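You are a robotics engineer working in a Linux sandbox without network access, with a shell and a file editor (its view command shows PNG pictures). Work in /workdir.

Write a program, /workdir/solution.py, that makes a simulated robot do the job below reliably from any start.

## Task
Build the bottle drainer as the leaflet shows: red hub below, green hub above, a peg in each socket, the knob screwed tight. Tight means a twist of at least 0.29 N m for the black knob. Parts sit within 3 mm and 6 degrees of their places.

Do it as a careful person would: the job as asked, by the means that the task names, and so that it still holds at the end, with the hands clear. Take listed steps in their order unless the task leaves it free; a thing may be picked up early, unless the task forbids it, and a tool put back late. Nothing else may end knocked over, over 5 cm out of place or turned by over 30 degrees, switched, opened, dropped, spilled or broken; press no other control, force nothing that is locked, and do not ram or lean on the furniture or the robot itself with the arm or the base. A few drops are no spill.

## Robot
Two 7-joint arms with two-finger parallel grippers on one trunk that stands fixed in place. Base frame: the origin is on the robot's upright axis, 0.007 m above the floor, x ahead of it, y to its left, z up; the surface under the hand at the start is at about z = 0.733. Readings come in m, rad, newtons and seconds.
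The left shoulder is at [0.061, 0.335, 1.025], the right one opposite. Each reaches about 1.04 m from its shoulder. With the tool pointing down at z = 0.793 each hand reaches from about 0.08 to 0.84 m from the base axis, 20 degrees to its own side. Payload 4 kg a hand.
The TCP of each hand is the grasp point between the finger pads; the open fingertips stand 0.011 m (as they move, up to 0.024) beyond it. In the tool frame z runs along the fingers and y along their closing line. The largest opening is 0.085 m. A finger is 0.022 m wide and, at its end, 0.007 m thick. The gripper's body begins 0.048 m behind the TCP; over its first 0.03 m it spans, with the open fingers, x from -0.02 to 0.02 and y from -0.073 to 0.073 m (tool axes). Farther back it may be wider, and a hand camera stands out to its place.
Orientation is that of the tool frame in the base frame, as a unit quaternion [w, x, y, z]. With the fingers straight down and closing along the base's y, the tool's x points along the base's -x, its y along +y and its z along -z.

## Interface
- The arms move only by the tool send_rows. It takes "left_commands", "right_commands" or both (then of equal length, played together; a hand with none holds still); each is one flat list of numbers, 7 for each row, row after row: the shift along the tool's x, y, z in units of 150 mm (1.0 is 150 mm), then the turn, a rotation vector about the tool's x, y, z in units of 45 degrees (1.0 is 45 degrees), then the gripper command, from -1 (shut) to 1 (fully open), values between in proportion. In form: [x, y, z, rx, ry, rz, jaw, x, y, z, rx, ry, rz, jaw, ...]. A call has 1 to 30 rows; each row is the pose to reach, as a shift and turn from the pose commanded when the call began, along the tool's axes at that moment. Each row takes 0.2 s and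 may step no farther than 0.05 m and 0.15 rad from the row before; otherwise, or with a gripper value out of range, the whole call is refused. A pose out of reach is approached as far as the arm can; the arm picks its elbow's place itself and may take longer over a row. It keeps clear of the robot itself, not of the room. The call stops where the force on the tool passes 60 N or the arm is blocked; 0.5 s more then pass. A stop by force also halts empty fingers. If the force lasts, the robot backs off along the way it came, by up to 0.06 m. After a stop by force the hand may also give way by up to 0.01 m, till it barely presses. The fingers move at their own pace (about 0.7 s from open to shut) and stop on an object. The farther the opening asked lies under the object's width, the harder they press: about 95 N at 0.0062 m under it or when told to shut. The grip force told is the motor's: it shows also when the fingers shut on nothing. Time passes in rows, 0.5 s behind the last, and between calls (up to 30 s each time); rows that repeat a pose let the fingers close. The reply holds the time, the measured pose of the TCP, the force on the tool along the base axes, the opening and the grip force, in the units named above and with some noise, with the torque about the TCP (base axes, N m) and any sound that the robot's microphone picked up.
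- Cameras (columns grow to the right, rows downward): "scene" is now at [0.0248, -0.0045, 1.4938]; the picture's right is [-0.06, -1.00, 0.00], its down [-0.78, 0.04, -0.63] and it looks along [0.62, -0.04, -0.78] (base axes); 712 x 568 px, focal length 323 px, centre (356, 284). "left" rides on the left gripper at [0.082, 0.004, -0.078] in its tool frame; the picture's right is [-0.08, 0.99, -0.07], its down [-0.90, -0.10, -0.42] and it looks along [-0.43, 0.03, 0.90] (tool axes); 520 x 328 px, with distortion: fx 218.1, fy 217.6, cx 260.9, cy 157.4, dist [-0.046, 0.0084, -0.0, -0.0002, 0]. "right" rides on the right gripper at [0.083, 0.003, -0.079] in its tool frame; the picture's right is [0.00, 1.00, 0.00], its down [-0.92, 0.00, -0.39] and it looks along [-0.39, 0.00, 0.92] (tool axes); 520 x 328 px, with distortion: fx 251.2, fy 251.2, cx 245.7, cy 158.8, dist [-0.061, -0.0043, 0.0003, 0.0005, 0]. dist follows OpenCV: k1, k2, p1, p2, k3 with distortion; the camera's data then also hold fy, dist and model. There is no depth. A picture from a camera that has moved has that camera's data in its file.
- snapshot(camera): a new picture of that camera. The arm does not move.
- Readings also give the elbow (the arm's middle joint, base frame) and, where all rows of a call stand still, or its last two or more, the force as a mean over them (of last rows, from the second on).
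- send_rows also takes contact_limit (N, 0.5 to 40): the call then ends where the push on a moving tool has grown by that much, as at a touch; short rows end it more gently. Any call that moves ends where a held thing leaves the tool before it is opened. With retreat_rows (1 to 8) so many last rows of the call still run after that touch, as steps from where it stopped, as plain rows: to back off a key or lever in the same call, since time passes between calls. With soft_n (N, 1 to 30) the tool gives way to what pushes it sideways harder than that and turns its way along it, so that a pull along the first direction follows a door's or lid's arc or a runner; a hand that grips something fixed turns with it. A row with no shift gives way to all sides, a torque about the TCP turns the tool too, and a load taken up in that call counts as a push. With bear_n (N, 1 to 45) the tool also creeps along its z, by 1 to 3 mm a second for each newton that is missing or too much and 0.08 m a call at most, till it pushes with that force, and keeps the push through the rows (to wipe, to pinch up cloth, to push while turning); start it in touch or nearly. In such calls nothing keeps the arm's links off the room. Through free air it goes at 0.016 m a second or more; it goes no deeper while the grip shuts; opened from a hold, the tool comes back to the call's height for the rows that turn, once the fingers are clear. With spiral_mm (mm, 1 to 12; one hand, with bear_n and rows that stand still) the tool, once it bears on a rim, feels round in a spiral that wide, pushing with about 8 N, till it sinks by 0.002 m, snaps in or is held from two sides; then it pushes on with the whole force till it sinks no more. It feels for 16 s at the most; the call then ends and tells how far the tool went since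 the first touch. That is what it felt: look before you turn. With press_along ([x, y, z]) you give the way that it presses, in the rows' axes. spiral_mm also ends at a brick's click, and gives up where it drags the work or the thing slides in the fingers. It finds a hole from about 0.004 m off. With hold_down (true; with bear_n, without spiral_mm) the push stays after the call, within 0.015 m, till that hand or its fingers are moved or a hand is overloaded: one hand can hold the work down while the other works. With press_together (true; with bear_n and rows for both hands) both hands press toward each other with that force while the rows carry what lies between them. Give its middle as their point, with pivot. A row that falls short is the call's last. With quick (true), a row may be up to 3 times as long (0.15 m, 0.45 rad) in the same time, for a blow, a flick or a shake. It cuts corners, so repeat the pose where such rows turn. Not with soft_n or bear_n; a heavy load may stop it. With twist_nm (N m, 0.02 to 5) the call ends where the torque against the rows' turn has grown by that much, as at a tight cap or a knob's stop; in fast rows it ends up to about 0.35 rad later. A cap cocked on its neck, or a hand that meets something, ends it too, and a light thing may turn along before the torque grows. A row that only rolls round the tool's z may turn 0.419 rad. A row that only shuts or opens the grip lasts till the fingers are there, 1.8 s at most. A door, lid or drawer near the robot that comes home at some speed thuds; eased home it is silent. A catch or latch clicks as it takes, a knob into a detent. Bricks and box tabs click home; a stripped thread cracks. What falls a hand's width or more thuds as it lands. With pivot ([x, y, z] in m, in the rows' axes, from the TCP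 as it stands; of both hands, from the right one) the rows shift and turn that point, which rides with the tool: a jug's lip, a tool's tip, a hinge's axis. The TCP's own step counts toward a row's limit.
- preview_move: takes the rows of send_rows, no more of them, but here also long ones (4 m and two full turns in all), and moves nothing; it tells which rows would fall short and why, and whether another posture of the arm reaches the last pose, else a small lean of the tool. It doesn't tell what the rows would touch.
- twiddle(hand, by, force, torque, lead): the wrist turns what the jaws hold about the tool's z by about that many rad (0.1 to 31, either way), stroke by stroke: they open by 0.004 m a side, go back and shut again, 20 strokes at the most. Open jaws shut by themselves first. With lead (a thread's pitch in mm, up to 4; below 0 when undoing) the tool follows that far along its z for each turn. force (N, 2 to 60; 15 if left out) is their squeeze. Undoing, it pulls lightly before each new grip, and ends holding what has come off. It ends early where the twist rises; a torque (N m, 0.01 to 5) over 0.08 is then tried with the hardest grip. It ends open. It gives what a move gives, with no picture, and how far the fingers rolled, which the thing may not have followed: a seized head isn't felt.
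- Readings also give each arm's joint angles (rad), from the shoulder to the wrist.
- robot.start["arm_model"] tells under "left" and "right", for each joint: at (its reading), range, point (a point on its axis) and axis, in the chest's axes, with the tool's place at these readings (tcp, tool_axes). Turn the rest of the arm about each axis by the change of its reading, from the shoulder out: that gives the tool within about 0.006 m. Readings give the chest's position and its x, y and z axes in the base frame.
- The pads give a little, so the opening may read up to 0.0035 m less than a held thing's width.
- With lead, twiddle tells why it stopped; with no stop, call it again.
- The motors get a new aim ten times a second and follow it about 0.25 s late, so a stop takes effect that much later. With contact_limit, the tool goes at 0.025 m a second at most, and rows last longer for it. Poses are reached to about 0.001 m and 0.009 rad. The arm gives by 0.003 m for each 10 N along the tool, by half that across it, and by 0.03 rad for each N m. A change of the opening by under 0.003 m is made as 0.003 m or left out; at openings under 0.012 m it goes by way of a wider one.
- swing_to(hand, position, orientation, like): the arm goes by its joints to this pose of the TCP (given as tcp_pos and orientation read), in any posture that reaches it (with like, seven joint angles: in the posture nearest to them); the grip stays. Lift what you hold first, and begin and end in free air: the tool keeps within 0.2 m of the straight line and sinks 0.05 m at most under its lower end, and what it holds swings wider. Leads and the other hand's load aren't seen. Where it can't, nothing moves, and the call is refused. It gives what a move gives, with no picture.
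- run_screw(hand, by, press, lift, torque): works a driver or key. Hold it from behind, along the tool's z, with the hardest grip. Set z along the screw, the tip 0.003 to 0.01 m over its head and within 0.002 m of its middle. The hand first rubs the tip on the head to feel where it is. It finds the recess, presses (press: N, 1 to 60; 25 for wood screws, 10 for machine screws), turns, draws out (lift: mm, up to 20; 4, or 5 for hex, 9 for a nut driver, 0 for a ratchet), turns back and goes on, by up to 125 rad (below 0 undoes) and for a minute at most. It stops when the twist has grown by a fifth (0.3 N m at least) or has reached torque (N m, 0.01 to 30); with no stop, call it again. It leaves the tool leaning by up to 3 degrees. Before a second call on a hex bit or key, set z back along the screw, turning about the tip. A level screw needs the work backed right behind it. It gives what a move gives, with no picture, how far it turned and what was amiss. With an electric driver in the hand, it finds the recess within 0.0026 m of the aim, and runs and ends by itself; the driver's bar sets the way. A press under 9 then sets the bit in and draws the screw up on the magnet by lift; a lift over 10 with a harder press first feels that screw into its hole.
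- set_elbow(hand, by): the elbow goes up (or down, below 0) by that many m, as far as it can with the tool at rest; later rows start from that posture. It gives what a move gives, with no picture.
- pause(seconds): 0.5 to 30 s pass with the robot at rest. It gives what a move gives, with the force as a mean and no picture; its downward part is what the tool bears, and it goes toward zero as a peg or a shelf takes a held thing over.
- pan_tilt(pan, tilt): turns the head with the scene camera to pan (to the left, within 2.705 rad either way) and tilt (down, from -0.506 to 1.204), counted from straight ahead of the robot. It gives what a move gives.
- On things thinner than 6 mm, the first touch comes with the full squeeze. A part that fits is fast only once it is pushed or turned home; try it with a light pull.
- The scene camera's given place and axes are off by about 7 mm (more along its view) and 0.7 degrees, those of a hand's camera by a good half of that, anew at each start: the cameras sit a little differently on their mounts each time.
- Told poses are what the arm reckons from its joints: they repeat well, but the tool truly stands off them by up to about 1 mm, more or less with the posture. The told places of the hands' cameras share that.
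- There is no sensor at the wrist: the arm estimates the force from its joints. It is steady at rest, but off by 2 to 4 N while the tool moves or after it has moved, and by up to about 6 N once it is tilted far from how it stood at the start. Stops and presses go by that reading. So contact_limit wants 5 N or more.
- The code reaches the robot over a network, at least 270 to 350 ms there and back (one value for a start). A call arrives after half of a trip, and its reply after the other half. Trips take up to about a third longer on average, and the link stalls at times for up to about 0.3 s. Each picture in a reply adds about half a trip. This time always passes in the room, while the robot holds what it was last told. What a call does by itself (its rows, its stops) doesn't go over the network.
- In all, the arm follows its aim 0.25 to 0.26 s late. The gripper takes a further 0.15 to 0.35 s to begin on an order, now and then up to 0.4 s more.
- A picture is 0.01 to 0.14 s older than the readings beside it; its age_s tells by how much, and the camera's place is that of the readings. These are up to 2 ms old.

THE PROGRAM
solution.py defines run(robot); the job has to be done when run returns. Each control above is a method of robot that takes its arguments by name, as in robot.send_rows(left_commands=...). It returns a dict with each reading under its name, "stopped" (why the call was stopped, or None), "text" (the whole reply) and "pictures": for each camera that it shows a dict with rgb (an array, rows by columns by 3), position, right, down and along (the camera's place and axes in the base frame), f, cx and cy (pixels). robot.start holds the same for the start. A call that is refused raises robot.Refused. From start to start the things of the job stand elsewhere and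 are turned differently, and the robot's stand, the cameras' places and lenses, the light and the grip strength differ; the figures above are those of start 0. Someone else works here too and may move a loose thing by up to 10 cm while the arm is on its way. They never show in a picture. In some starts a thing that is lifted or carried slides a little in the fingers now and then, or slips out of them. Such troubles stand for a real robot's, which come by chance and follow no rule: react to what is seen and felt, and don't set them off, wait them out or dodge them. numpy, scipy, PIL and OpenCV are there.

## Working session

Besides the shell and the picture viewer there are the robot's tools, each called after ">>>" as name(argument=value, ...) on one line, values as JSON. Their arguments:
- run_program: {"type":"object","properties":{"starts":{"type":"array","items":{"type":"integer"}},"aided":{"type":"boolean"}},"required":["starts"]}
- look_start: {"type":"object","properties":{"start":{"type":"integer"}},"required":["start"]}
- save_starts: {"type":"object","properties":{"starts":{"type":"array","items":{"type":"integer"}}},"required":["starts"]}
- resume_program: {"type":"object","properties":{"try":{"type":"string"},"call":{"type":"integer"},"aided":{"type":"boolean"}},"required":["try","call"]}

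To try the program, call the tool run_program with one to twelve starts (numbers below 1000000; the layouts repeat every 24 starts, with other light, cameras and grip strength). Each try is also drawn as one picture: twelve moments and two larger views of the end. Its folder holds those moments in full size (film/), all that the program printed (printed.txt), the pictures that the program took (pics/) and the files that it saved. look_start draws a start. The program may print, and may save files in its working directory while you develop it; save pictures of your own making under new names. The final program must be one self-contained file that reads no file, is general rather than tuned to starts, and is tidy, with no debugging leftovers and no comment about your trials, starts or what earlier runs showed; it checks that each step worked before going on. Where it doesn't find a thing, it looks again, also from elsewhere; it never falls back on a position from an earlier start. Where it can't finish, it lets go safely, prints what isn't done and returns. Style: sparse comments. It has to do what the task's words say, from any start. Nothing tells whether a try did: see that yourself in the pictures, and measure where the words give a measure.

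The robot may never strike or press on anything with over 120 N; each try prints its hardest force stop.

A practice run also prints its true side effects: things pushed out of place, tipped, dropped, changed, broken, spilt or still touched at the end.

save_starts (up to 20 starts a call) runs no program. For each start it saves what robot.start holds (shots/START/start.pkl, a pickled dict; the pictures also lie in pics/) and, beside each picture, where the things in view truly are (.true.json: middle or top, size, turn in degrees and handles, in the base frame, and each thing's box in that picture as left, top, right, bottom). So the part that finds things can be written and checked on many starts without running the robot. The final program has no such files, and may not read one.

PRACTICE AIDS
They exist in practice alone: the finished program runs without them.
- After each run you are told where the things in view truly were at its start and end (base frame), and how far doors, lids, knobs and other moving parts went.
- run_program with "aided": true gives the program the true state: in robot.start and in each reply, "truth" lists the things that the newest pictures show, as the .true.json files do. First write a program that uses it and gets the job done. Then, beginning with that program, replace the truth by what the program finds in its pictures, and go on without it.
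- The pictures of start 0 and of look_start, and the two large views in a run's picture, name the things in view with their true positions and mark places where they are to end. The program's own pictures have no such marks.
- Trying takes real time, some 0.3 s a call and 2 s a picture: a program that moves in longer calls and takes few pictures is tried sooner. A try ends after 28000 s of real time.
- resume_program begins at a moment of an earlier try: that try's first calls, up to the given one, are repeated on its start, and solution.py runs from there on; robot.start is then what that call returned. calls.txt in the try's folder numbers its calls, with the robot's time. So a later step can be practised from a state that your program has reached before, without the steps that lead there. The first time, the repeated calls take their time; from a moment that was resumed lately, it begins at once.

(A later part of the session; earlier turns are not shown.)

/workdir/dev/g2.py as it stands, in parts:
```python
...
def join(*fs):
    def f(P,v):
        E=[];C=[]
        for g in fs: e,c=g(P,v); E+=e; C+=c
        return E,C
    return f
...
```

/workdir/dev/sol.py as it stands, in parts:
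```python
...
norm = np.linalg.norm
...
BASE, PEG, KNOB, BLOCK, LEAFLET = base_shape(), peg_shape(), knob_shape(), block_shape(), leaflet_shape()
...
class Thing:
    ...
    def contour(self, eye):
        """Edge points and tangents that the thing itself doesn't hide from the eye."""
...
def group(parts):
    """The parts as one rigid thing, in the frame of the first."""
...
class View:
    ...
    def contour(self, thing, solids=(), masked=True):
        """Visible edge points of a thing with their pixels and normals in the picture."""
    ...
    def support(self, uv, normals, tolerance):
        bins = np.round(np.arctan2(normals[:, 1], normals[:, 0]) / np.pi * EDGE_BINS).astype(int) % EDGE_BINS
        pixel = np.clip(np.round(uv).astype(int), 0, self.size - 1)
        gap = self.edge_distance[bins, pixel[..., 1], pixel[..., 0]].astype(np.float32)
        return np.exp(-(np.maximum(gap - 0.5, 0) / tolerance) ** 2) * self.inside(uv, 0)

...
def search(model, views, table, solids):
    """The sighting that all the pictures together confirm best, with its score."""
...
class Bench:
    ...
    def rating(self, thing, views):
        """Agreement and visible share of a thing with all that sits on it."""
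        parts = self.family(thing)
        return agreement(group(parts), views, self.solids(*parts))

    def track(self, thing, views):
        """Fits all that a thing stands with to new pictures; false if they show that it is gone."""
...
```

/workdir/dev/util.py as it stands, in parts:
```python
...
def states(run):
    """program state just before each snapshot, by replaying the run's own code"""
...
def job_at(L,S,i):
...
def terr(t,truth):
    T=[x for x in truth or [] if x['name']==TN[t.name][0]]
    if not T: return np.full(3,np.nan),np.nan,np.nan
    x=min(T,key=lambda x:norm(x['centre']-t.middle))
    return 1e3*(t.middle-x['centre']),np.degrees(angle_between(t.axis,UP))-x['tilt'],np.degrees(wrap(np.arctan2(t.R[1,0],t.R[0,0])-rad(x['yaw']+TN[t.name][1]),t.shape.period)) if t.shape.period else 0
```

View /workdir/view/a.png

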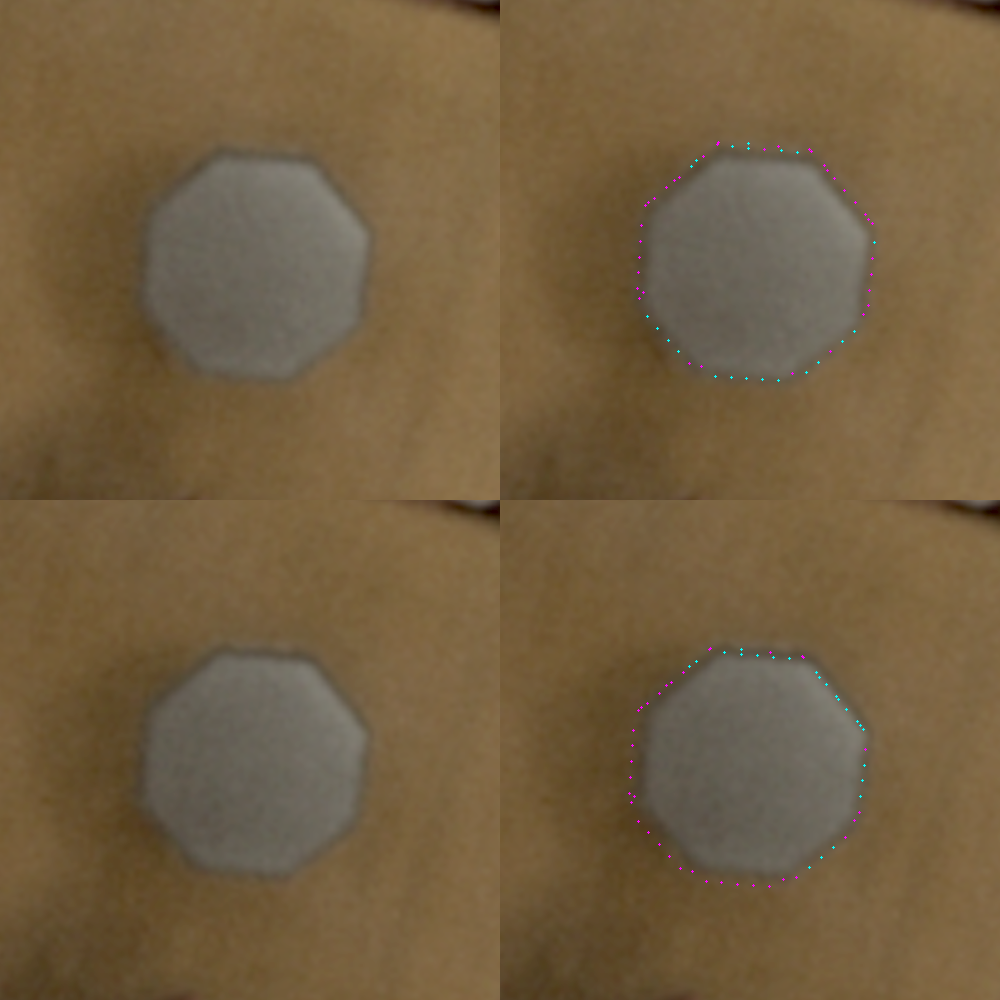

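```bash
cd /workdir && cat src/20_parts.py | sed -n 1,247p
```

```text
# ---------------------------------------------------------------- the parts, at nominal size

PEG_LENGTH, PEG_RADIUS, PEG_CHAMFER = 0.125, 0.006, 0.002
HUB_HEIGHT, HUB_RADIUS = 0.085, 0.0225
SOCKET_RING, SOCKET_HEIGHT, SOCKET_LEAN, SOCKET_DEPTH = 0.0458, 0.038, rad(40), 0.0277
TRAY_RADIUS, TRAY_RIM, TRAY_FLOOR, BOSS_TOP = 0.108, 0.0245, 0.0105, 0.030
POST_TOP, STUD_TOP = 0.200, 0.211
KNOB_HEIGHT, KNOB_RADIUS, KNOB_ENTRY, THREAD_PITCH = 0.034, 0.021, 0.0033, 0.00125
BLOCK_HALF, BLOCK_FLOOR = np.array([0.070, 0.044, 0.019]), 0.008
BLOCK_HOLES = np.array([[x, y, BLOCK_FLOOR] for x in (-0.05, 0, 0.05) for y in (-0.024, 0.024)])
PAD_HALF = np.array([0.0106, 0.0035, 0.01845])
GRAZE = 0.003  # how much closer than to other things the fingers may come to a surface that parts lie on


class Shape:
    """Sharp edges, round limbs (cylinder, samples) and solids of a part; origin at its foot."""

    def __init__(self, edges, limbs, solids, height, period, bulk=None):
        self.points = np.vstack([e[0] for e in edges])
        self.tangents = np.vstack([e[1] for e in edges])
        self.limbs, self.solids, self.bulk = limbs, solids, bulk or solids
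        self.height, self.period = height, period


def socket(index):
    """Mouth and frame (z outward) of a hub's socket."""
    turn = about(UP, index * np.pi / 3)
    return turn @ [SOCKET_RING, 0, SOCKET_HEIGHT], turn @ about(Y, SOCKET_LEAN)


def hub_shape(bore_phase):
    body = Cylinder(0 * UP, HUB_HEIGHT * UP, HUB_RADIUS)
    edges = [circle(body.b, HUB_RADIUS, 36), circle(body.a, HUB_RADIUS, 12)]
    edges += loop(polygon(HUB_HEIGHT, 0.0132, 6, bore_phase), 4)
    limbs = [(body, 10)]
    for mouth, frame in map(socket, range(6)):
        axis = frame[:, 2]
        edges += [circle(mouth, 0.010, 12, axis), circle(mouth, 0.0064, 10, axis)]
        limbs.append((Cylinder(mouth - 0.034 * axis, mouth, 0.010), 5))
    return Shape(edges, limbs, [limb for limb, _ in limbs], HUB_HEIGHT, np.pi / 3)


def base_shape():
    foot, shoulder = polygon(BOSS_TOP, 0.0127, 6), polygon(0.195, 0.0127, 6)
    stud = Cylinder(POST_TOP * UP, STUD_TOP * UP, 0.004)
    edges = [circle(TRAY_RIM * UP, TRAY_RADIUS, 72), circle(TRAY_FLOOR * UP, 0.0958, 30),
             circle(0.027 * UP, 0.036, 20), circle(stud.b, stud.radius, 6)]
    edges += loop(shoulder, 5) + loop(polygon(POST_TOP, 0.0088, 6), 2)
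    edges += [line(a, b, 10) for a, b in zip(foot, shoulder)]
    post = [Box(0.0975 * UP, [0.00635, 0.011, 0.0975], about(UP, k * np.pi / 3)) for k in range(3)]
    solids = post + [Cylinder(0 * UP, 0.027 * UP, 0.036), Cylinder(0.1 * UP, POST_TOP * UP, 0.0078), stud]
    solids += [Box(R @ [0.1015, 0, 0.012], [0.001, 0.0275, 0.0115], R) for R in about(UP, rad(np.arange(0, 360, 30)))]
    rim = polygon(TRAY_RIM - 0.008, TRAY_RADIUS - 0.005, 12)
    bulk = [Cylinder(0 * UP, (TRAY_FLOOR - GRAZE) * UP, TRAY_RADIUS), Cylinder(0 * UP, BOSS_TOP * UP, 0.036),
            Cylinder(0 * UP, POST_TOP * UP, 0.0125), stud]
    bulk += [Cylinder(a, b, 0.008) for a, b in zip(rim, np.roll(rim, 1, 0))]
    return Shape(edges, [(stud, 2)], solids, STUD_TOP, np.pi / 3, bulk)


def peg_shape():
    rod, whole = (Cylinder(inset * UP, (PEG_LENGTH - inset) * UP, PEG_RADIUS) for inset in (PEG_CHAMFER, 0))
    core = Cylinder(whole.a, whole.b, PEG_RADIUS - PEG_CHAMFER)
    ends = [circle(end, part.radius, 12) for part in (rod, core) for end in (part.a, part.b)]
    return Shape(ends, [(rod, 16)], [rod, core], PEG_LENGTH, None, [whole])


def knob_shape():
    top, under = polygon(KNOB_HEIGHT - 0.0003, KNOB_RADIUS - 0.0003, 8), polygon(0.017, KNOB_RADIUS - 0.0003, 8)
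    edges = loop(top, 5) + loop(under, 2) + [circle(0 * UP, 0.0168, 24)]
    edges += [line(a, b, 2) for a, b in zip(under, top)]
    head = Cylinder(0.017 * UP, KNOB_HEIGHT * UP, 0.0194)
    solids = [head, Cylinder(0 * UP, 0.004 * UP, 0.0168), Cylinder(0 * UP, 0.02 * UP, 0.013)]
    return Shape(edges, [], solids, KNOB_HEIGHT, np.pi / 4, [Cylinder(0 * UP, head.b, 0.02)])


def block_shape():
    top = np.array([[1, 1, 2], [1, -1, 2], [-1, -1, 2], [-1, 1, 2]]) * BLOCK_HALF
    holes = [circle(hole * [1, 1, 0] + top[0] * UP, 0.0068, 8) for hole in BLOCK_HOLES]
    box, lowered = (Box((BLOCK_HALF - inset) * UP, BLOCK_HALF) for inset in (0, GRAZE))
    return Shape(loop(top, 8) + holes, [], [box], 2 * BLOCK_HALF[2], np.pi, [lowered])


def fingertip(width):
    """How far the fingertips stand beyond the TCP at this opening."""
    return np.sqrt(0.05715 ** 2 - (width / 2 - 0.005) ** 2) - 0.0323


def finger_shape(width):
    tip, edges, solids = fingertip(width), [], []
    for side in (-1, 1):
        pad = Box([0, side * (width / 2 + PAD_HALF[1]), tip - PAD_HALF[2]], PAD_HALF)
        for a, b, count in (((0.7, -1, 1), (-0.7, -1, 1), 10), ((1, -0.47, 0.8), (1, -0.47, -1), 12),
                            ((1, 1, 0.8), (1, 1, -1), 12), ((-1, -1, 0.8), (-1, -1, -1), 12),
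                            ((1, -0.47, -1), (1, 1, -1), 5)):
            edges.append(line(*(pad.centre + PAD_HALF * [1, side, 1] * np.array([a, b])), count))
        solids += [pad,
                   Box([0, side * (width / 2 + 0.012), tip - 0.03], [0.008, 0.005, 0.022]),
                   Box([0, side * (width / 2 + 0.018), tip - 0.072], [0.014, 0.016, 0.034]),
                   Box([0, side * (width / 2 + 0.026), tip - 0.08], [0.02, 0.026, 0.032])]
    return Shape(edges, [], solids, 0.0, None)


def leaflet_shape():
    """An A3 board that leans back along its x, before the wall."""
    lean = about(Y, rad(30))
    corners = np.array([[0, 0.21, 0], [0, -0.21, 0], [0, -0.21, 0.297], [0, 0.21, 0.297]]) @ lean.T
    board = Box(lean @ [0.01, 0, 0.1485], [0.01, 0.21, 0.1485], lean)
    prop, wall = Box([0.11, 0, 0.05], [0.05, 0.21, 0.05]), Box([0.33, 0, 0.5], [0.1, 0.6, 0.5])
    return Shape(loop(corners, 30), [], [board], 0.257, 2 * np.pi,
                 [Box(board.centre, board.half + 0.004, lean), prop, wall])


BASE, PEG, KNOB, BLOCK, LEAFLET = base_shape(), peg_shape(), knob_shape(), block_shape(), leaflet_shape()
BORES = {hub_shape(phase): phase for phase in (np.pi / 6, 0.0)}
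RED_HUB, GREEN_HUB = BORES


class Thing:
    """A shape at a pose. It may sit in a seat on another thing; fitted means that it is found to be home there."""

    def __init__(self, name, shape, p, R, scale):
        self.name, self.shape, self.p, self.R, self.scale = name, shape, np.array(p, float), R, scale
        self.seat, self.fitted = None, False

    def at(self, p, R=None):
        return Thing(self.name, self.shape, p, self.R if R is None else R, self.scale)

    def placed(self, p, R):
        return self.at(p + R @ self.p, R @ self.R)

    def seen_from(self, p, R):
        return self.at((self.p - p) @ R, R.T @ self.R)

    def take_pose(self, other):
        self.p, self.R = other.p, rot(rotvec(other.R))

    def point(self, local):
        return self.p + np.asarray(local) @ self.R.T * self.scale

    def nudge(self, shift, turn, pivot):
        R = rot(turn)
        self.p, self.R = pivot + shift + R @ (self.p - pivot), R @ self.R

    def aligned(self, axis):
        return self.at(self.p, rot(turn_onto(self.axis, axis)) @ self.R)

    def flipped(self):
        return self.at(self.top, self.R @ about(Y, np.pi))

    @cached_property
    def seats(self):
        if self.shape is BLOCK:
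            return [Seat(self, PEG, hole, np.eye(3), 2 * BLOCK_HALF[2] - BLOCK_FLOOR) for hole in BLOCK_HOLES]
        if self.shape in BORES:
            return [Seat(self, PEG, p - SOCKET_DEPTH * R[:, 2], R, SOCKET_DEPTH) for p, R in map(socket, range(6))]
        if self.shape is BASE:
            hubs = [Seat(self, hub, level * UP, about(UP, -BORES[hub]), STUD_TOP - level, np.pi / 3)
                    for hub, level in ((RED_HUB, BOSS_TOP), (GREEN_HUB, BOSS_TOP + HUB_HEIGHT))]
            return hubs + [Seat(self, KNOB, (STUD_TOP - KNOB_ENTRY) * UP, np.eye(3), KNOB_ENTRY)]
        return []

    @property
    def root(self):
        return self if self.seat is None else self.seat.host.root

    @property
    def axis(self):
        return self.R[:, 2]

    @property
    def fallen(self):
        return self.seat is None and bool(self.axis[2] < 0.95)

    @property
    def top(self):
        return self.point(UP * self.shape.height)

    @property
    def middle(self):
        return (self.p + self.top) / 2

    @property
    def solids(self):
        return [s.placed(self.p, self.R, self.scale) for s in self.shape.solids]

    @property
    def bulk(self):
        return [s.placed(self.p, self.R, self.scale) for s in self.shape.bulk]

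    def contour(self, eye):
        """Edge points and tangents that the thing itself doesn't hide from the eye."""
        local_eye = (eye - self.p) @ self.R / self.scale
        limbs = [limb.outline(local_eye, count) for limb, count in self.shape.limbs]
        points = np.vstack([self.shape.points] + [limb[0] for limb in limbs])
        tangents = np.vstack([self.shape.tangents] + [limb[1] for limb in limbs])
        keep = ~hidden(points, local_eye, self.shape.solids)
        return self.point(points[keep]), tangents[keep] @ self.R.T


TABLE = Thing("table", None, np.zeros(3), np.eye(3), 1.0)


class Seat:
    """A place on a host that takes one shape; it goes in by depth, in any turn that is a multiple of period."""

    def __init__(self, host, takes, p, R, depth, period=None):
        self.host, self.takes, self.p, self.R = host, takes, p, R
        self.depth, self.period = depth * host.scale, period

    @property
    def way_out(self):
        return UP if self.host is TABLE else self.host.R @ self.R[:, 2]

    def holding(self, thing):
        return thing.at(self.host.point(self.p), self.host.R @ self.R)

    def resting(self, thing):
        """The part as it lies here once let go: a leaning peg sags in its socket."""
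        goal = self.holding(thing)
        thing = thing.aligned(goal.axis).at(goal.p)
        if self.host.shape in BORES:
            thing.nudge(0, rad(3.9) * np.cross(UP, thing.axis), thing.point(SOCKET_DEPTH / 2 * UP))
        return thing

    def height(self, thing):
        return (thing.p - self.host.point(self.p)) @ self.way_out

    def contains(self, thing):
        height = self.height(thing)
        beside = norm(thing.p - self.host.point(self.p) - height * self.way_out)
        return beside < 0.008 and -0.01 < height < self.depth and angle_between(thing.axis, self.way_out) < 0.25


def group(parts):
    """The parts as one rigid thing, in the frame of the first."""
    host, edges, limbs, solids = parts[0], [], [], []
    if len(parts) == 1:
        return host
    for part in parts:
        p, R = (part.p - host.p) @ host.R / host.scale, host.R.T @ part.R
        edges.append((p + part.shape.points @ R.T, part.shape.tangents @ R.T))
        limbs += [(limb.placed(p, R), count) for limb, count in part.shape.limbs]
        solids += [solid.placed(p, R) for solid in part.shape.solids]
    shape = Shape(edges, limbs, solids, host.shape.height, host.shape.period)
    return Thing(host.name, shape, host.p, host.R, host.scale)
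```

```bash
cd /workdir && cat dev/debug.py | head -80; grep -n "knob" runs/028_start207/debug.txt | tail -30 | cut -c1-150
```

```text
import pickle as _pickle, time as _time, traceback as _tb
np.set_printoptions(precision=4, suppress=True, linewidth=200)
_LOG = []
_OUT = []
def note(*a):
    _OUT.append(' '.join(str(x) for x in a))
class _Spy:
    def __init__(s, robot):
        s._r = robot; s.start = robot.start; s.Refused = robot.Refused; _LOG.append(('start', {}, robot.start)); s.truth = robot.start.get('truth'); s.seen = {x['name']: x for x in s.truth or []}
    def __getattr__(s, name):
        f = getattr(s._r, name)
        def call(**kw):
            opts = {k: (len(v) // 7 if k.endswith('commands') else (np.round(v, 2).tolist() if isinstance(v, (list, float)) else v)) for k, v in kw.items()}
            try:
                r = f(**kw)
            except s.Refused as e:
                _LOG.append((name, kw, str(e))); note('  #%d' % (len(_LOG) - 1), name, opts, 'REFUSED', e); raise
            _LOG.append((name, kw, r))
            if name == 'snapshot':
                s.truth = r.get('truth')
                for x in s.truth or []:
                    if x['name'] not in ('white peg', 'peg block'):
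                        o = s.seen.get(x['name'])
                        if o is not None and (x['centre'][2] < 0.795 or 'base' in x['name']) and norm(np.subtract(o['centre'], x['centre'])) > 0.004 and abs(o['centre'][2] - x['centre'][2]) < 0.003: note('MOVED', x['name'], o['centre'], x['centre'], o['yaw'], x['yaw'])
                        s.seen[x['name']] = x
            h = kw.get('hand') or ('left' if 'left_commands' in kw else 'right')
            extra = [l[:330] for l in r['text'].split('\n') if not l.startswith(('time', 'left_', 'right_', 'chest', 'head pan')) and 'joints allow' not in l] if name != 'snapshot' else ''
            if h + '_tcp_pos' in r:
                note('  #%d' % (len(_LOG) - 1), name, opts, 't', r['time'], 'p', r[h + '_tcp_pos'], 'F', r[h + '_ft_force'], 'T', r[h + '_wrist_torque'], 'w', r[h + '_width'], r[h + '_grasp_force'], 'q', np.round(r[h + '_joint angles'], 1).tolist(), extra or '')
            else:
                note('  #%d' % (len(_LOG) - 1), name, opts, extra)
            return r
        return call
_run = run
def run(robot):
    global _SPY
    t0 = _time.time(); c0 = _time.process_time(); _SPY = _Spy(robot)
    try:
        _run(_SPY)
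    except Exception:
        note(' / '.join(_tb.format_exc().split('\n')[-8:])); print(_tb.format_exc().strip().split('\n')[-1])
    finally:
        if not globals().get('REPLAY'):
            _pickle.dump(_LOG, open('log.pkl', 'wb')); open('debug.txt', 'w').write('\n'.join(_OUT) + '\n')
        print(' | '.join(l[:60] for l in _OUT if l.startswith(('SNAG', 'BALKED', 'MEASURED', 'MOVED', 'LANDED', 'DRAGGED', 'MAKEWAY')) and 'slipped' not in l and "peg isn't where" not in l)[:900])
        print('calls', len(_LOG), 'real', round(_time.time() - t0), 'cpu', round(_time.process_time() - c0))

_NAMES = {'base': ('drainer base', 30), 'red hub': ('red hub', 0), 'green hub': ('green hub', 30), 'knob': ('black knob', 0), 'peg': ('white peg', 0)}
def _err(t):
    T = [x for x in (_SPY.truth or []) if x['name'] == _NAMES.get(t.name, [0])[0]]
    if not T: return '%s at %s tilt %.1f' % (t.name, np.round(t.middle, 4), np.degrees(angle_between(t.axis, UP)))
    x = min(T, key=lambda x: norm(x['centre'] - t.middle)); s = '%s err %s tilt %.1f/%s' % (t.name, np.round(1e3 * (t.middle - x['centre']), 1), np.degrees(angle_between(t.axis, UP)), x['tilt'])
    if t.shape.period: s += ' dyaw %.1f' % np.degrees(wrap(np.arctan2(t.R[1, 0], t.R[0, 0]) - rad(x['yaw'] + _NAMES[t.name][1]), t.shape.period))
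    return s
def _hook(cls, name, after, before=lambda *a, **k: None):
    if not hasattr(cls, name): return
    f = getattr(cls, name)
    def g(*a, **k):
        b = before(*a, **k); r = f(*a, **k); after(r, b, *a, **k); return r
    setattr(cls, name, g)
def _d(a, b): return 'd %s r %s' % (np.round(1e3 * (a.p - b.p), 1), np.round(np.degrees(rotvec(a.R @ b.R.T)), 1))
def _ag(t, v, s): return 'ag %.2f vis %.2f' % agreement(t, v, s)
_hook(Bench, 'track', lambda r, b, s, t, v, *a: note('TRACK', t.root.name, r, _ag(group(s.family(t.root)), v, s.solids(*s.family(t.root))), _d(t.root, b), '|', _err(t)), lambda s, t, v, *a: t.root.at(t.root.p))
_hook(Job, 'confirm', lambda r, b, s, t, v: note('CONFIRM', _ag(t, v, s.solids(t)), 'h %.1f' % (1e3 * t.seat.height(t)), '|', _err(t)))
_hook(Job, 'hold_in_doubt', lambda r, b, s, arm, v: note('HOLD', 'SLID' if r else '', 'phi %.0f' % np.degrees(np.arctan2(-arm.held.axis[0], -arm.held.axis[2])), _ag(arm.load, [v], s.solids(arm.held)), _d(arm.held, b), '|', _err(arm.load)), lambda s, arm, v: arm.held.at(arm.held.p))
_hook(Job, 'settle_doubt', lambda r, b, s, arm, v: note('MEASURED', _d(arm.held, b), '|', _err(arm.load)), lambda s, arm, v: arm.held.at(arm.held.p))
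_hook(Job, 'start_thread', lambda r, b, s, arm, v: note('STUD', _d(arm.held, b), 'h %.1f' % (1e3 * v.height(arm.load)), _err(s.base)), lambda s, arm, v: arm.held.at(arm.held.p))
_hook(Job, 'push_home', lambda r, b, s, arm, seat, aside='': note('INSERTED' if r else 'BALKED', arm.held.name, seat.host.name, aside, 'h %.1f' % (1e3 * seat.height(arm.load))))
_hook(Job, 'twist', lambda r, b, s, arm, *a: note('TURNED %.2f %s h %.1f' % (*r, 1e3 * s.base.seats[2].height(arm.load))))
_hook(Bench, 'find', lambda r, b, s, t, v: note('FIND', t.name, len(v), '%.2f' % r[0], r[1] and _err(r[1])))
_hook(Bench, 'locate', lambda r, b, s, t: note('LOCATED', t.seat and t.seat.host.name, t.fitted, _err(t)))
_hook(Job, 'grasp', lambda *a: None, lambda s, arm, t, *a: note('GRASP', t.name, arm.hand))
_hook(Bench, 'route', lambda r, *a: r.clear or note('ROUTE blocked', round(r.cost, 1)))
_hook(Bench, 'survey', lambda r, b, s: [note('SURVEY', _err(t)) for t in s.things if t.name in ('base', 'red hub', 'green hub', 'knob')] + [note('CLUTTER', [np.round(c.centre[:2], 2).tolist() for c in s.clutter])])
_hook(Job, 'drag_clear', lambda r, *a: note('DRAGGED', r))
_search = search
def search(m, *a):
    r = _search(m, *a); note('SEARCH', m.name, '%.2f' % r[0], r[1] and _err(r[1])); return r
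533:LOCATED None False knob err [ 0.  -0.2 -1.1] tilt 0.0/0 dyaw 2.3
537:GRASP knob right
539:TRACK knob False ag 0.38 vis 1.00 d [0. 0. 0.] r [0. 0. 0.] | knob err [ 0.  -0.2 -1.1] tilt 0.0/0 dyaw 2.3
540:SNAG the knob isn't where it should be
544:SEARCH knob 0.81 knob err [-0.7 -0.  -1.8] tilt 0.0/0 dyaw -3.7
545:FIND knob 1 0.81 knob err [-0.7 -0.  -1.8] tilt 0.0/0 dyaw -3.7
552:SEARCH knob 0.77 knob err [-0.  -0.2 -1.3] tilt 0.0/0 dyaw -0.1
553:FIND knob 3 0.77 knob err [-0.  -0.2 -1.3] tilt 0.0/0 dyaw -0.1
554:LOCATED None False knob err [-0.  -0.2 -1.3] tilt 0.0/0 dyaw -0.1
558:GRASP knob right
560:TRACK knob False ag 0.50 vis 1.00 d [ 0.3 -0.4  0. ] r [ 0.   0.  -0.1] | knob err [ 0.3 -0.6 -1.3] tilt 0.0/0 dyaw -0.3
561:SNAG the knob isn't where it should be
565:SEARCH knob 0.83 knob err [-0.8 -0.1 -1.8] tilt 0.0/0 dyaw 0.6
566:FIND knob 1 0.83 knob err [-0.8 -0.1 -1.8] tilt 0.0/0 dyaw 0.6
573:SEARCH knob 0.74 knob err [ 0.2  0.  -1.6] tilt 0.0/0 dyaw -0.2
574:FIND knob 3 0.74 knob err [ 0.2  0.  -1.6] tilt 0.0/0 dyaw -0.2
575:LOCATED None False knob err [ 0.2  0.  -1.6] tilt 0.0/0 dyaw -0.2
579:GRASP knob right
581:TRACK knob False ag 0.42 vis 1.00 d [0. 0. 0.] r [0. 0. 0.] | knob err [ 0.2  0.  -1.6] tilt 0.0/0 dyaw -0.2
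582:SNAG the knob isn't where it should be
586:SEARCH knob 0.00 None
587:FIND knob 1 0.21 knob err [ 14.4 409.3 205.6] tilt 0.3/0 dyaw 18.6
591:SEARCH knob 0.80 knob err [-0.5 -0.2 -1.9] tilt 0.0/0 dyaw 3.3
592:FIND knob 2 0.80 knob err [-0.5 -0.2 -1.9] tilt 0.0/0 dyaw 3.3
599:SEARCH knob 0.77 knob err [-0.  -0.6 -1.7] tilt 0.0/0 dyaw 2.0
600:FIND knob 3 0.77 knob err [-0.  -0.6 -1.7] tilt 0.0/0 dyaw 2.0
601:LOCATED None False knob err [-0.  -0.6 -1.7] tilt 0.0/0 dyaw 2.0
605:GRASP knob right
607:TRACK knob False ag 0.42 vis 1.00 d [0. 0. 0.] r [0. 0. 0.] | knob err [-0.  -0.6 -1.7] tilt 0.0/0 dyaw 2.0
608:SNAG the knob isn't where it should be
```

```bash
cd /workdir && python - <<'E'
import glob,re
rows=[]
for f in sorted(glob.glob('runs/02[0-8]_*/debug.txt')):
    L=open(f).read().split('\n')
    for i,l in enumerate(L):
        if l.startswith('GRASP knob'):
            out=[];snap=None
            for m in L[i+1:i+9]:
                if 'snapshot' in m: snap=re.search(r'#(\d+)',m).group(1)
                if m.startswith('TRACK'): out.append((snap,m.split()[2],float(m.split()[4]),m.split('|')[1].split('tilt')[0].strip()[9:]))
                if m.startswith('SNAG'): break
            rows.append((min(o[2] for o in out) if out else 9,f.split('/')[1],out))
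rows.sort()
print(len(rows))
for r in rows[:22]: print(r)
E
```

```text
71
(0.38, '028_start207', [('380', 'False', 0.38, '[ 0.  -0.2 -1.1]')])
(0.39, '027_start182', [('376', 'True', 0.73, '[-0.1  0.1 -1.2]'), ('379', 'False', 0.39, '[-78.1  15.1  -1.2]')])
(0.42, '028_start207', [('406', 'False', 0.42, '[ 0.2  0.  -1.6]')])
(0.42, '028_start207', [('422', 'False', 0.42, '[-0.  -0.6 -1.7]')])
(0.43, '028_start207', [('367', 'False', 0.43, '[ 0.1 -0.6 -2.4]')])
(0.5, '028_start207', [('393', 'False', 0.5, '[ 0.3 -0.6 -1.3]')])
(0.55, '024_start143', [('335', 'False', 0.55, '[ 0.8 -0.5 -1.8]')])
(0.57, '025_start158', [('338', 'True', 0.57, '[ 0.4 -0.  -0.7]'), ('341', 'True', 0.71, '[ 0.3 -0.2 -0.7]')])
(0.6, '025_start154', [('359', 'True', 0.62, '[-1.2  1.3 -2.2]'), ('362', 'True', 0.6, '[-0.8  0.9 -2.2]')])
(0.61, '027_start163', [('335', 'True', 0.67, '[ 0.8  0.7 -1.5]'), ('338', 'True', 0.61, '[ 1.3  0.9 -1.6]')])
(0.62, '024_start143', [('348', 'True', 0.68, '[ 0.  -0.1 -1.8]'), ('351', 'True', 0.62, '[-0.  -0.1 -1.7]')])
(0.62, '025_start157', [('333', 'True', 0.73, '[ 0.6 -0.7 -1.1]'), ('336', 'True', 0.62, '[ 0.6 -0.8 -1.1]')])
(0.62, '025_start162', [('349', 'True', 0.64, '[ 1.  -1.1 -0.2]'), ('352', 'True', 0.62, '[ 1.  -0.9 -0.2]')])
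(0.63, '025_start155', [('341', 'True', 0.63, '[-0.  -0.  -1.4]'), ('344', 'True', 0.63, '[-0.5 -0.3 -1.4]')])
(0.64, '025_start153', [('330', 'True', 0.68, '[-0.   0.3 -1.5]'), ('333', 'True', 0.64, '[ 0.2  0.6 -1.6]')])
(0.65, '022_start133', [('342', 'True', 0.69, '[-0.5 -0.3 -1.1]'), ('345', 'True', 0.65, '[-0.3 -0.2 -1. ]')])
(0.65, '022_start137', [('384', 'True', 0.79, '[ 0.5 -0.1 -0.8]'), ('387', 'True', 0.65, '[ 0.8 -0.4 -0.9]')])
(0.65, '022_start139', [('349', 'True', 0.65, '[-0.8  0.  -1.4]'), ('352', 'True', 0.74, '[ 0.4  0.2 -1.2]')])
(0.65, '024_start142', [('337', 'True', 0.65, '[ 0.5 -0.1 -2. ]'), ('340', 'True', 0.66, '[ 0.5  0.2 -2. ]')])
(0.67, '020_start120', [('392', 'True', 0.69, '[ 0.   0.5 -1.3]'), ('395', 'True', 0.67, '[ 0.1  0.8 -1.2]')])
(0.67, '020_start122', [('336', 'True', 0.67, '[-0.9  0.5 -1.3]'), ('339', 'True', 0.67, '[-0.6  0.3 -1.3]')])
(0.67, '022_start133', [('371', 'True', 0.79, '[ 0.9 -0.4 -0.6]'), ('374', 'True', 0.67, '[ 1.2 -0.4 -0.7]')])
```

```bash
cd /workdir && grep -n "agreement(\|support(" src/*.py | cut -c1-170; cat src/40_search.py | sed -n 1,140p
```

```text
src/30_vision.py:136:    def support(self, uv, normals, tolerance):
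src/30_vision.py:183:def agreement(thing, views, solids):
src/30_vision.py:188:        confirmed += view.support(uv, normals, 1.0).sum()
src/30_vision.py:196:    return other if agreement(other, views, solids)[0] > agreement(usual, views, solids)[0] + margin else usual
src/30_vision.py:201:    ratings = [agreement(guess, views, solids) for guess in guesses]
src/30_vision.py:214:            score += view.support(view.project(points[thin] + shifts[:, None]), normals[thin], tolerance).sum(1)
src/40_search.py:107:    scored = [(agreement(thing, [view], solids)[0] + min(value, 0.3) - 0.3, thing) for thing, value in guesses
src/40_search.py:258:    found = agreement(fingers, [view], [])[0] > 0.55
src/70_bench.py:103:                if agreement(base, [scene], [])[0] > 0.45:
src/70_bench.py:134:        if min(agreement(base, [view], [])[0] for view in views) < LIKELY:
src/70_bench.py:166:        return agreement(group(parts), views, self.solids(*parts))
src/70_bench.py:172:        if agreement(whole, views, solids)[1] < 0.15:
src/70_bench.py:175:        if agreement(fit, views, solids)[0] < SURE:
src/70_bench.py:177:        if agreement(fit, views, solids)[0] < (0.42 if whole.fallen else 0.5):
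src/70_bench.py:204:            score, seen = agreement(refine(whole, [scene], solids, SETTLED), [scene], solids)
src/80_job.py:103:        if is_peg or agreement(fit, [view], solids)[0] < 0.65:
src/80_job.py:106:        return agreement(slid, [view], solids)[0] < 0.45 or norm(slid.p - fit.p) > (0.002 if is_peg else 0.01)
src/80_job.py:227:            score, seen = agreement(thing, views, solids)
# ---------------------------------------------------------------- finding things

CELL = 0.004
GRID = np.stack(np.meshgrid(np.arange(0.16, 1.12, CELL), np.arange(-0.8, 0.8, CELL), [0.0], indexing="ij"), -1)[:, :, 0]
SURE, LIKELY = 0.7, 0.55
# how freely a fit may shift and turn a thing
STANDING = np.array([0.01, 0.01, 0.0007, 0, 0, 0.2])
LYING = np.array([0.01, 0.01, 0, 0, 0, 0.2])
SETTLED = np.array([0.0015, 0.0015, 0.0003, 0, 0, 0.02])
SEATED = np.array([0.0005, 0.0005, 0.002, 0.02, 0.02, 0.05])
GRIPPED = np.array([0.001, 0.0003, 0.001, 0.006, 0.01, 0.006])
FREE = np.array([0.005, 0.005, 0.005, 0.2, 0.2, 0.2])
# colour, height at which it shows, radius of the patch, radius of its surroundings
LOOKS = {"base": ("red", 0.02, 0.09, 0.135), "red hub": ("red", 0.04, 0.035, 0.075),
         "green hub": ("green", 0.04, 0.035, 0.075), "knob": ("black", 0.02, 0.02, 0.04),
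         "peg": ("white", 0.006, 0.006, 0.03)}


def tint(view, colour):
    """How red, green, white or black each pixel is."""
    r, g, b = np.moveaxis(np.log(view.smooth + 10), 2, 0)
    if colour == "red":
        return r - g
    if colour == "green":
        return g - r
    if colour == "white":
        return np.minimum(np.minimum(r, g), b)
    return 0.5 * b - 1.5 * np.maximum(r, g)


def peak_cells(score, radius, count):
    """The grid cells of the highest local maxima."""
    size = 2 * int(radius / CELL) + 1
    cells = np.argwhere((score >= cv2.dilate(score, np.ones((size, size)))) & (score > 0))
    return sorted(map(tuple, cells), key=lambda cell: -score[cell])[:count]


def shifted(plan, offset):
    move = np.array([[1, 0, -offset[1] / CELL], [0, 1, -offset[0] / CELL]])
    return cv2.warpAffine(plan, move, plan.shape[1::-1], borderMode=cv2.BORDER_REPLICATE)


def in_sight(view, z, solids):
    coarse = GRID[::2, ::2] + z * UP
    mask = view.sees(coarse.reshape(-1, 3), solids).reshape(coarse.shape[:2]).astype(np.uint8)
    return cv2.resize(mask, GRID.shape[1::-1], interpolation=cv2.INTER_NEAREST) > 0


def spots(view, colour, z, inner, outer, solids, count):
    """Places at height z where a patch of that colour stands out from its surroundings."""
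    plan = sample(tint(view, colour), view.project(GRID + z * UP))
    fine = cv2.GaussianBlur(plan, (0, 0), 1.2)
    around = np.sort([shifted(fine, offset) for offset in polygon(0, outer, 12)], 0)
    score = (cv2.GaussianBlur(plan, (0, 0), inner / CELL / 2) - around[8]) * in_sight(view, z, solids)
    return [(GRID[cell] + z * UP, float(score[cell])) for cell in peak_cells(score, outer / 2, count)]


def settle(guess, views, solids, radius, yaw_range=None, sigma=STANDING):
    """Searches round a guess, sliding it over the table and turning it, then fits it closely."""
    pixel = min(norm(guess.middle - v.eye) / v.focal[0] for v in views)
    arm = max(norm((guess.point(guess.shape.points) - guess.middle)[:, :2], axis=1).max(), 0.01)
    step = max(2 * pixel, radius / 10)
    if yaw_range is None:
        yaw_range = (guess.shape.period or 0) / 2
    turns = np.outer(spread(yaw_range, 1.5 * step / arm), UP)
    found = best_pose(guess, views, solids, disc(radius, step), turns, guess.middle, step / pixel)
    if step > 3 * pixel:
        return settle(found, views, solids, 2 * step, min(yaw_range, 2 * step / arm), sigma)
    return refine(found, views, solids, sigma, pivot=found.middle)


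def post_yaw(base, views, solids):
    """Turns the base to where its six-sided post fits best."""
    guesses = [base.at(base.p, about(UP, a)) for a in rad(np.arange(0, 60, 3))]
    return best_shift(guesses, views, solids, disc(0.001, 0.0005), 1.0)[1]


def block_guesses(view, z, solids, count):
    """Places and turns at which six thin white uprights stand in two rows."""
    width = 2 * int(2 * PEG_RADIUS * view.focal[0] / (view.eye[2] - z - PEG_LENGTH)) + 1
    ridge = np.minimum(cv2.morphologyEx(tint(view, "white"), cv2.MORPH_TOPHAT, np.ones((width, width))), 0.7)
    layers = np.sort([sample(ridge, view.project(GRID + (z + h) * UP)) for h in np.linspace(0.045, 0.125, 8)], 0)
    below = sample(ridge, view.project(GRID + (z + 0.015) * UP))
    upright = cv2.GaussianBlur(layers[:6].mean(0) - 0.2 * below, (0, 0), 0.7) * in_sight(view, z + 0.08, solids)
    upright -= cv2.GaussianBlur(upright, (0, 0), 5)
    turns = about(UP, rad(np.arange(0, 180, 5)))
    scores = np.array([sum(shifted(upright, 0.97 * R @ hole) for hole in BLOCK_HOLES) for R in turns])
    return [(GRID[i, j] + z * UP, turns[scores[:, i, j].argmax()]) for i, j in peak_cells(scores.max(0), 0.03, count)]


def overlaps(thing, solids):
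    centres = np.array([solid.centre for solid in thing.solids])
    return any(solid.distance(centres).min() < 0.002 for solid in solids)


def sightings(model, view, table, solids):
    """Where the model may stand on the table in one picture, with scores, the best first."""
    model = model.aligned(UP).at([*model.p[:2], table])
    if model.name == "block":
        near = best_shift([model], [view], solids, disc(0.11, CELL), 2.0)[1]
        places = [(p, R @ about(UP, turn)) for p, R in block_guesses(view, table, solids, 8) for turn in (0, np.pi)]
        guesses = [(settle(model.at(*place), [view], solids, 0.012, 0.1), 0.5) for place in [(near.p, near.R), *places]]
    else:
        colour, height, inner, outer = LOOKS[model.name]
        guesses = [(settle(model.at(p - height * UP), [view], solids, 0.02), value)
                   for p, value in spots(view, colour, table + height, inner, outer, solids, 8)]
    scored = [(agreement(thing, [view], solids)[0] + min(value, 0.3) - 0.3, thing) for thing, value in guesses
              if not overlaps(thing, solids)]
    return sorted(scored, key=first, reverse=True)


def search(model, views, table, solids):
    """The sighting that all the pictures together confirm best, with its score."""
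    best = 0.0, None
    for view in views:
        guesses = [settle(thing, views, solids, 0.008, 0.15)
                   for score, thing in sightings(model, view, table, solids)[:4] if score > 0.45]
        best = max(best, surest(guesses, views, solids), key=first)
        if best[0] > SURE:
            break
    return best


def in_seat(thing, seat, views, solids):
    """The part fitted into the seat, as deep as the pictures show it to be."""
    home = refine(seat.resting(thing), views, solids, SEATED, seat.holding(thing).R)
    raised = best_shift([home], views, solids, np.outer(np.arange(0, seat.depth, 0.001), home.axis), 1.0)[1]
    return better(home, refine(raised, views, solids, SEATED, home.R), views, solids, 0.08)


class Traces:
    """Where pictures speak for a missing part (patches of its colour that nothing known accounts for) or against it."""

    def __init__(self, model, views, table, solids):
        self.views, self.table, self.solids, self.model = views, table, solids, model.seen_from(model.middle, model.R)
        rods = [*zip(self.model.bulk, [12] + [2] * 6)]
        self.centres, self.axes = np.hstack([line(rod.a, rod.b, count) for rod, count in rods])
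        self.radii = np.array([[rod.radius] for rod, count in rods for _ in range(count)])
        colour, _, _, size = LOOKS[model.name]
        alike = [solid for solid in solids if colour == "red" or solid.centre[2] > table + 0.03]
```

```bash
cd /workdir/dev && cat > k2.py <<'E'
from util import *
import sol
def mk(r):
    def agreement(thing, views, solids):
        confirmed = visible = total = 0
        for view in views:
            _, uv, normals = view.contour(thing, solids)
            tol=max(1.0,(thing.shape is KNOB)*r*view.focal[0]/norm(thing.top-view.eye))
            confirmed += view.support(uv, normals, tol).sum()
            visible += len(uv)
            total = max(total, len(thing.contour(view.eye)[0]))
        return confirmed / max(visible, 10), visible / total
    return agreement
for run,sets in [('028_start207',[[367],[380],[393],[406],[422]]),('027_start182',[[376],[376,379],[379]]),('024_start143',[[335],[348,351]]),('025_start158',[[338],[338,341]]),('025_start154',[[359,362]])]:
    L,S=states(run)
    for ii in sets:
        out=[]
        for r in (0,0.0015,0.002,0.0025):
            sol.agreement=mk(r)
            V=[job_at(L,S,i)[1] for i in ii]; job,v=job_at(L,S,ii[-1])
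            k=[t for t in job.things if t.name=='knob'][0]
            ok=job.track(k,V)
            out.append('%s %.2f %s'%(str(ok)[0],job.rating(k,V)[0],np.round(terr(k,v.truth)[0][:2],1)))
        print(run,ii,' | '.join(out))
E
timeout 560 python k2.py
```

```text
028_start207 [367] F 0.43 [ 0.1 -0.6] | T 0.61 [-0.2 -0.9] | T 0.70 [-0.2 -0.9] | T 0.76 [-0.2 -0.9]
028_start207 [380] F 0.38 [ 0.  -0.2] | F 0.55 [1.  0.6] | T 0.64 [1.  0.6] | T 0.71 [1.  0.6]
028_start207 [393] F 0.50 [ 0.3 -0.6] | T 0.67 [ 0.3 -0.6] | T 0.75 [ 0.3 -0.6] | T 0.80 [ 0.3 -0.6]
028_start207 [406] F 0.42 [0.2 0. ] | T 0.61 [1.  0.2] | T 0.70 [1.  0.2] | T 0.76 [1.  0.2]
028_start207 [422] F 0.42 [-0.  -0.6] | T 0.58 [0.8 0.3] | T 0.67 [0.8 0.3] | T 0.74 [0.8 0.3]
027_start182 [376] T 0.73 [-0.1  0.1] | T 0.88 [-0.1  0.1] | T 0.93 [-0.1  0.1] | T 0.95 [-0.1  0.1]
027_start182 [376, 379] F 0.39 [-78.1  15.1] | F 0.50 [-78.  15.] | F 0.54 [-78.  15.] | T 0.57 [-78.  15.]
027_start182 [379] F 0.07 [-78.1  15.1] | F 0.13 [-78.1  15.1] | F 0.16 [-78.1  15.1] | F 0.20 [-78.1  15.1]
024_start143 [335] F 0.55 [ 0.8 -0.5] | T 0.73 [ 0.8 -0.5] | T 0.80 [ 0.8 -0.5] | T 0.84 [ 0.8 -0.5]
024_start143 [348, 351] T 0.62 [-0.  -0.1] | T 0.81 [-0.  -0.1] | T 0.86 [-0.  -0.1] | T 0.89 [-0.  -0.1]
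025_start158 [338] T 0.57 [ 0.4 -0. ] | T 0.78 [ 0.4 -0. ] | T 0.84 [ 0.4 -0. ] | T 0.87 [ 0.4 -0. ]
025_start158 [338, 341] T 0.71 [ 0.3 -0.2] | T 0.88 [ 0.3 -0.2] | T 0.90 [ 0.3 -0.2] | T 0.92 [ 0.3 -0.2]
025_start154 [359, 362] T 0.60 [-0.8  0.9] | T 0.77 [-0.8  0.9] | T 0.80 [-0.8  0.9] | T 0.82 [-0.8  0.9]
```

```bash
cd /workdir && python - <<'E'
import glob,re,collections
import numpy as np
D=collections.defaultdict(list)
for f in sorted(glob.glob('runs/02[0-8]_*/debug.txt')):
    for l in open(f):
        m=re.match(r'TRACK (.*?) (True|False) ag ([\d.]+) vis ([\d.]+)',l)
        if m and float(m[4])>=.15: D[m[1],m[2]].append((float(m[3]),float(m[4]),f.split('/')[1][:3]+'_'+f.split('/')[1][9:],l.split('|')[1].split('tilt')[0].strip()))
for k,v in sorted(D.items()):
    v.sort()
    if k[1]=='True': print(k,len(v),np.percentile([x[0] for x in v],[0,1,5,50]),[x[:3] for x in v[:4]])
    else:
        print(k); [print('   ',x) for x in v if k[0]!='knob']
E
cat src/60_arms.py
```

```text
('base', 'False')
    (0.02, 1.0, '020_120', 'base err [ 75.  -35.7  -1.1]')
    (0.02, 1.0, '024_149', 'base err [-87.5  -8.3  -1. ]')
    (0.17, 0.75, '022_136', 'base err [-0.7 -1.9  0.3]')
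    (0.25, 0.36, '022_128', 'green hub err [-0.3  0.9 -0.3]')
    (0.26, 2.8, '022_136', 'base err [0.3 0.1 0.3]')
    (0.28, 0.78, '022_128', 'green hub err [-0.1  1.   0.3]')
    (0.51, 0.16, '022_128', 'green hub err [ 0.1  1.9 -0.9]')
('base', 'True') 3478 [0.47 0.63 0.66 0.74] [(0.47, 0.15, '022_128'), (0.57, 0.45, '022_128'), (0.58, 0.49, '022_128'), (0.59, 0.68, '020_121')]
('block', 'True') 1442 [0.62 0.67 0.72 0.82] [(0.62, 1.0, '020_121'), (0.63, 0.94, '024_145'), (0.63, 1.55, '024_145'), (0.63, 1.77, '020_121')]
('green hub', 'False')
    (0.02, 1.0, '025_152', 'green hub err [-4.6 92.6  0.4]')
('green hub', 'True') 127 [0.75   0.7526 0.77   0.83  ] [(0.75, 1.88, '020_121'), (0.75, 1.91, '027_165'), (0.76, 1.0, '022_130'), (0.76, 1.9, '028_188')]
('knob', 'False')
('knob', 'True') 129 [0.57   0.6028 0.624  0.73  ] [(0.57, 1.0, '025_158'), (0.6, 1.98, '025_154'), (0.61, 1.82, '027_163'), (0.62, 1.0, '025_154')]
('peg', 'True') 6 [0.75   0.7505 0.7525 0.78  ] [(0.75, 1.0, '022_128'), (0.76, 1.0, '022_128'), (0.76, 1.93, '022_128'), (0.8, 1.92, '022_128')]
('red hub', 'False')
    (0.06, 1.0, '028_207', 'red hub err [-26.8 -92.2  -0.4]')
    (0.07, 1.0, '024_141', 'red hub err [ 36.5 -57.5  -0.2]')
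('red hub', 'True') 124 [0.65   0.6946 0.73   0.78  ] [(0.65, 1.0, '024_142'), (0.69, 1.49, '024_142'), (0.71, 1.55, '024_149'), (0.72, 1.0, '020_121')]
# ---------------------------------------------------------------- moving the arms

class Snag(Exception):
    """A step didn't work out."""


def thin(poses, count):
    """At most count of the poses, the last among them."""
    return poses[::-1][::-(-len(poses) // count)][::-1]


class Link:
    """The robot with its newest readings and its cameras."""

    def __init__(self, robot):
        self.robot, self.readings = robot, robot.start
        self.cameras = {name: Camera(robot.start, name) for name in ("scene", *HANDS)}

    def move(self, control, **arguments):
        try:
            self.readings = getattr(self.robot, control)(**arguments)
        except self.robot.Refused as refusal:
            raise Snag(f"the robot refused a move: {refusal}") from None
        return self.readings

    def look(self, name):
        return View(self.cameras[name], self.robot.snapshot(camera=name)["pictures"][name], self.readings)


class Arm:
    """aim is the pose last commanded, from which rows count; held is a thing in the tool frame."""

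    def __init__(self, link, hand):
        self.link, self.hand, self.camera = link, hand, link.cameras[hand]
        self.shoulder = shoulder_of(link.readings, hand)
        self.aim, self.opening, self.held = self.pose, WIDE_OPEN, None

    def reading(self, name):
        return np.array(self.link.readings[f"{self.hand}_{name}"])

    @property
    def pose(self):
        return tool_pose(self.link.readings, self.hand)

    @property
    def home(self):
        """A pose off to the arm's own side, out of the scene camera's way."""
        bearing = 1.1 * np.sign(self.shoulder[1])
        roll = bearing + np.pi - np.clip(sum(self.wrist), -1.8, 1.8)
        return self.shoulder + 0.49 * heading(bearing) + 0.06 * UP, attitude(np.zeros(3), roll)

    @property
    def load(self):
        return self.held.placed(*self.pose)

    @property
    def has_dropped(self):
        return self.held is not None and self.reading("width") < 0.006

    @property
    def wrist(self):
        """Swing and spin of the wrist, as they would be with the elbow in its usual place."""
        joints = self.reading("joint angles") * JOINT_SIGNS[self.hand]
        swing = wrap(Posture(self.shoulder, *self.pose).swing + np.pi * (joints[5] < 0))
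        return swing, joints[4] + joints[6] - swing

    @property
    def spheres(self):
        spheres = hand_spheres(min(float(self.reading("width")), WIDE_OPEN))
        return spheres if self.held is None else np.vstack([spheres, thing_spheres(self.held)])

    def rows(self, P, R):
        p, frame = self.aim
        turns = rotvec(frame.T @ R)
        for last, turn in zip(turns, turns[1:]):
            if norm(turn - 2 * np.pi * unit(turn) - last) < norm(turn - last):
                turn -= 2 * np.pi * unit(turn)
        jaw = np.full(len(P), np.clip(2 * self.opening / WIDE_OPEN - 1, -1, 1))
        rows = np.column_stack([(P - p) @ frame / 0.15, turns / rad(45), jaw])
        return {self.hand + "_commands": rows.ravel().tolist()}

    def can_follow(self, poses, onward=()):
        P, R = map(np.array, zip(*thin(poses, 30 - len(onward)), *onward))
        try:
            reply = self.link.robot.preview_move(**self.rows(P, R))
        except self.link.robot.Refused:
            return False
        return not any("fall short" in key for key in reply)

    def follow(self, P, R, **options):
        """Plays the poses; tells whether they ran to their end."""
        for part in np.array_split(np.arange(len(P)), -(-len(P) // 30)):
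            reply = self.link.move("send_rows", **self.rows(P[part], R[part]), **options)
            if "left the tool" in str(reply["stopped"]):
                self.link.move("pause", seconds=1.0)
            (p, frame), last = self.pose, part[-1]
            lag, twist = p - P[last], rotvec(frame @ R[last].T)
            if self.has_dropped:
                self.aim = p, frame
                raise Snag(f"the {self.held.name} has slipped from the fingers")
            if reply["stopped"] or any("out of reach" in key for key in reply):
                self.aim = p, frame
                return False
            share = 1.0 if "bear_n" in options or norm(lag) > 0.01 or norm(twist) > 0.04 else 0.25
            self.aim = P[last] + share * lag, rot(share * twist) @ R[last]
        return True

    def straight(self, p, R=None, step=0.03, exact=False, **options):
        """A straight move; an exact one makes up for how far the tool now stands off its aim."""
        (start, frame), (origin, measured) = self.aim, self.pose if exact else self.aim
        shift, turn = p - origin, np.zeros(3) if R is None else rotvec(R @ measured.T)
        shares = np.linspace(0, 1, int(max(norm(shift) / step, norm(turn) / 0.12)) + 2)[1:, None]
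        return self.follow(start + shares * shift, rot(shares * turn) @ frame, **options)

    def bearing(self, force, direction):
        """The options that make the next move push along a direction."""
        return {"bear_n": force, "press_along": (direction @ self.aim[1]).tolist()}

    def ease_off(self, direction):
        """Takes back most of a push, so that the arm doesn't spring forward once the jaws open."""
        p, R = self.aim
        self.follow(np.array([p] * 7), np.array([R] * 7), **self.bearing(6, direction))

    def back_off(self):
        self.straight(self.aim[0] - STAND_OFF * self.aim[1][:, 2], step=0.015)

    def set_jaws(self, opening):
        if opening != self.opening:
            self.opening = opening
            self.straight(self.aim[0])

    def swing(self, p, R):
        """Goes there by the joints, into the usual posture."""
        x, y, z, w = Rotation.from_matrix(R).as_quat().tolist()
        like = Posture(self.shoulder, p, R).joints(self.hand).tolist()
        with suppress(Snag):
            self.link.move("swing_to", hand=self.hand, position=p.tolist(), orientation=[w, x, y, z], like=like)
            self.aim = self.pose
```

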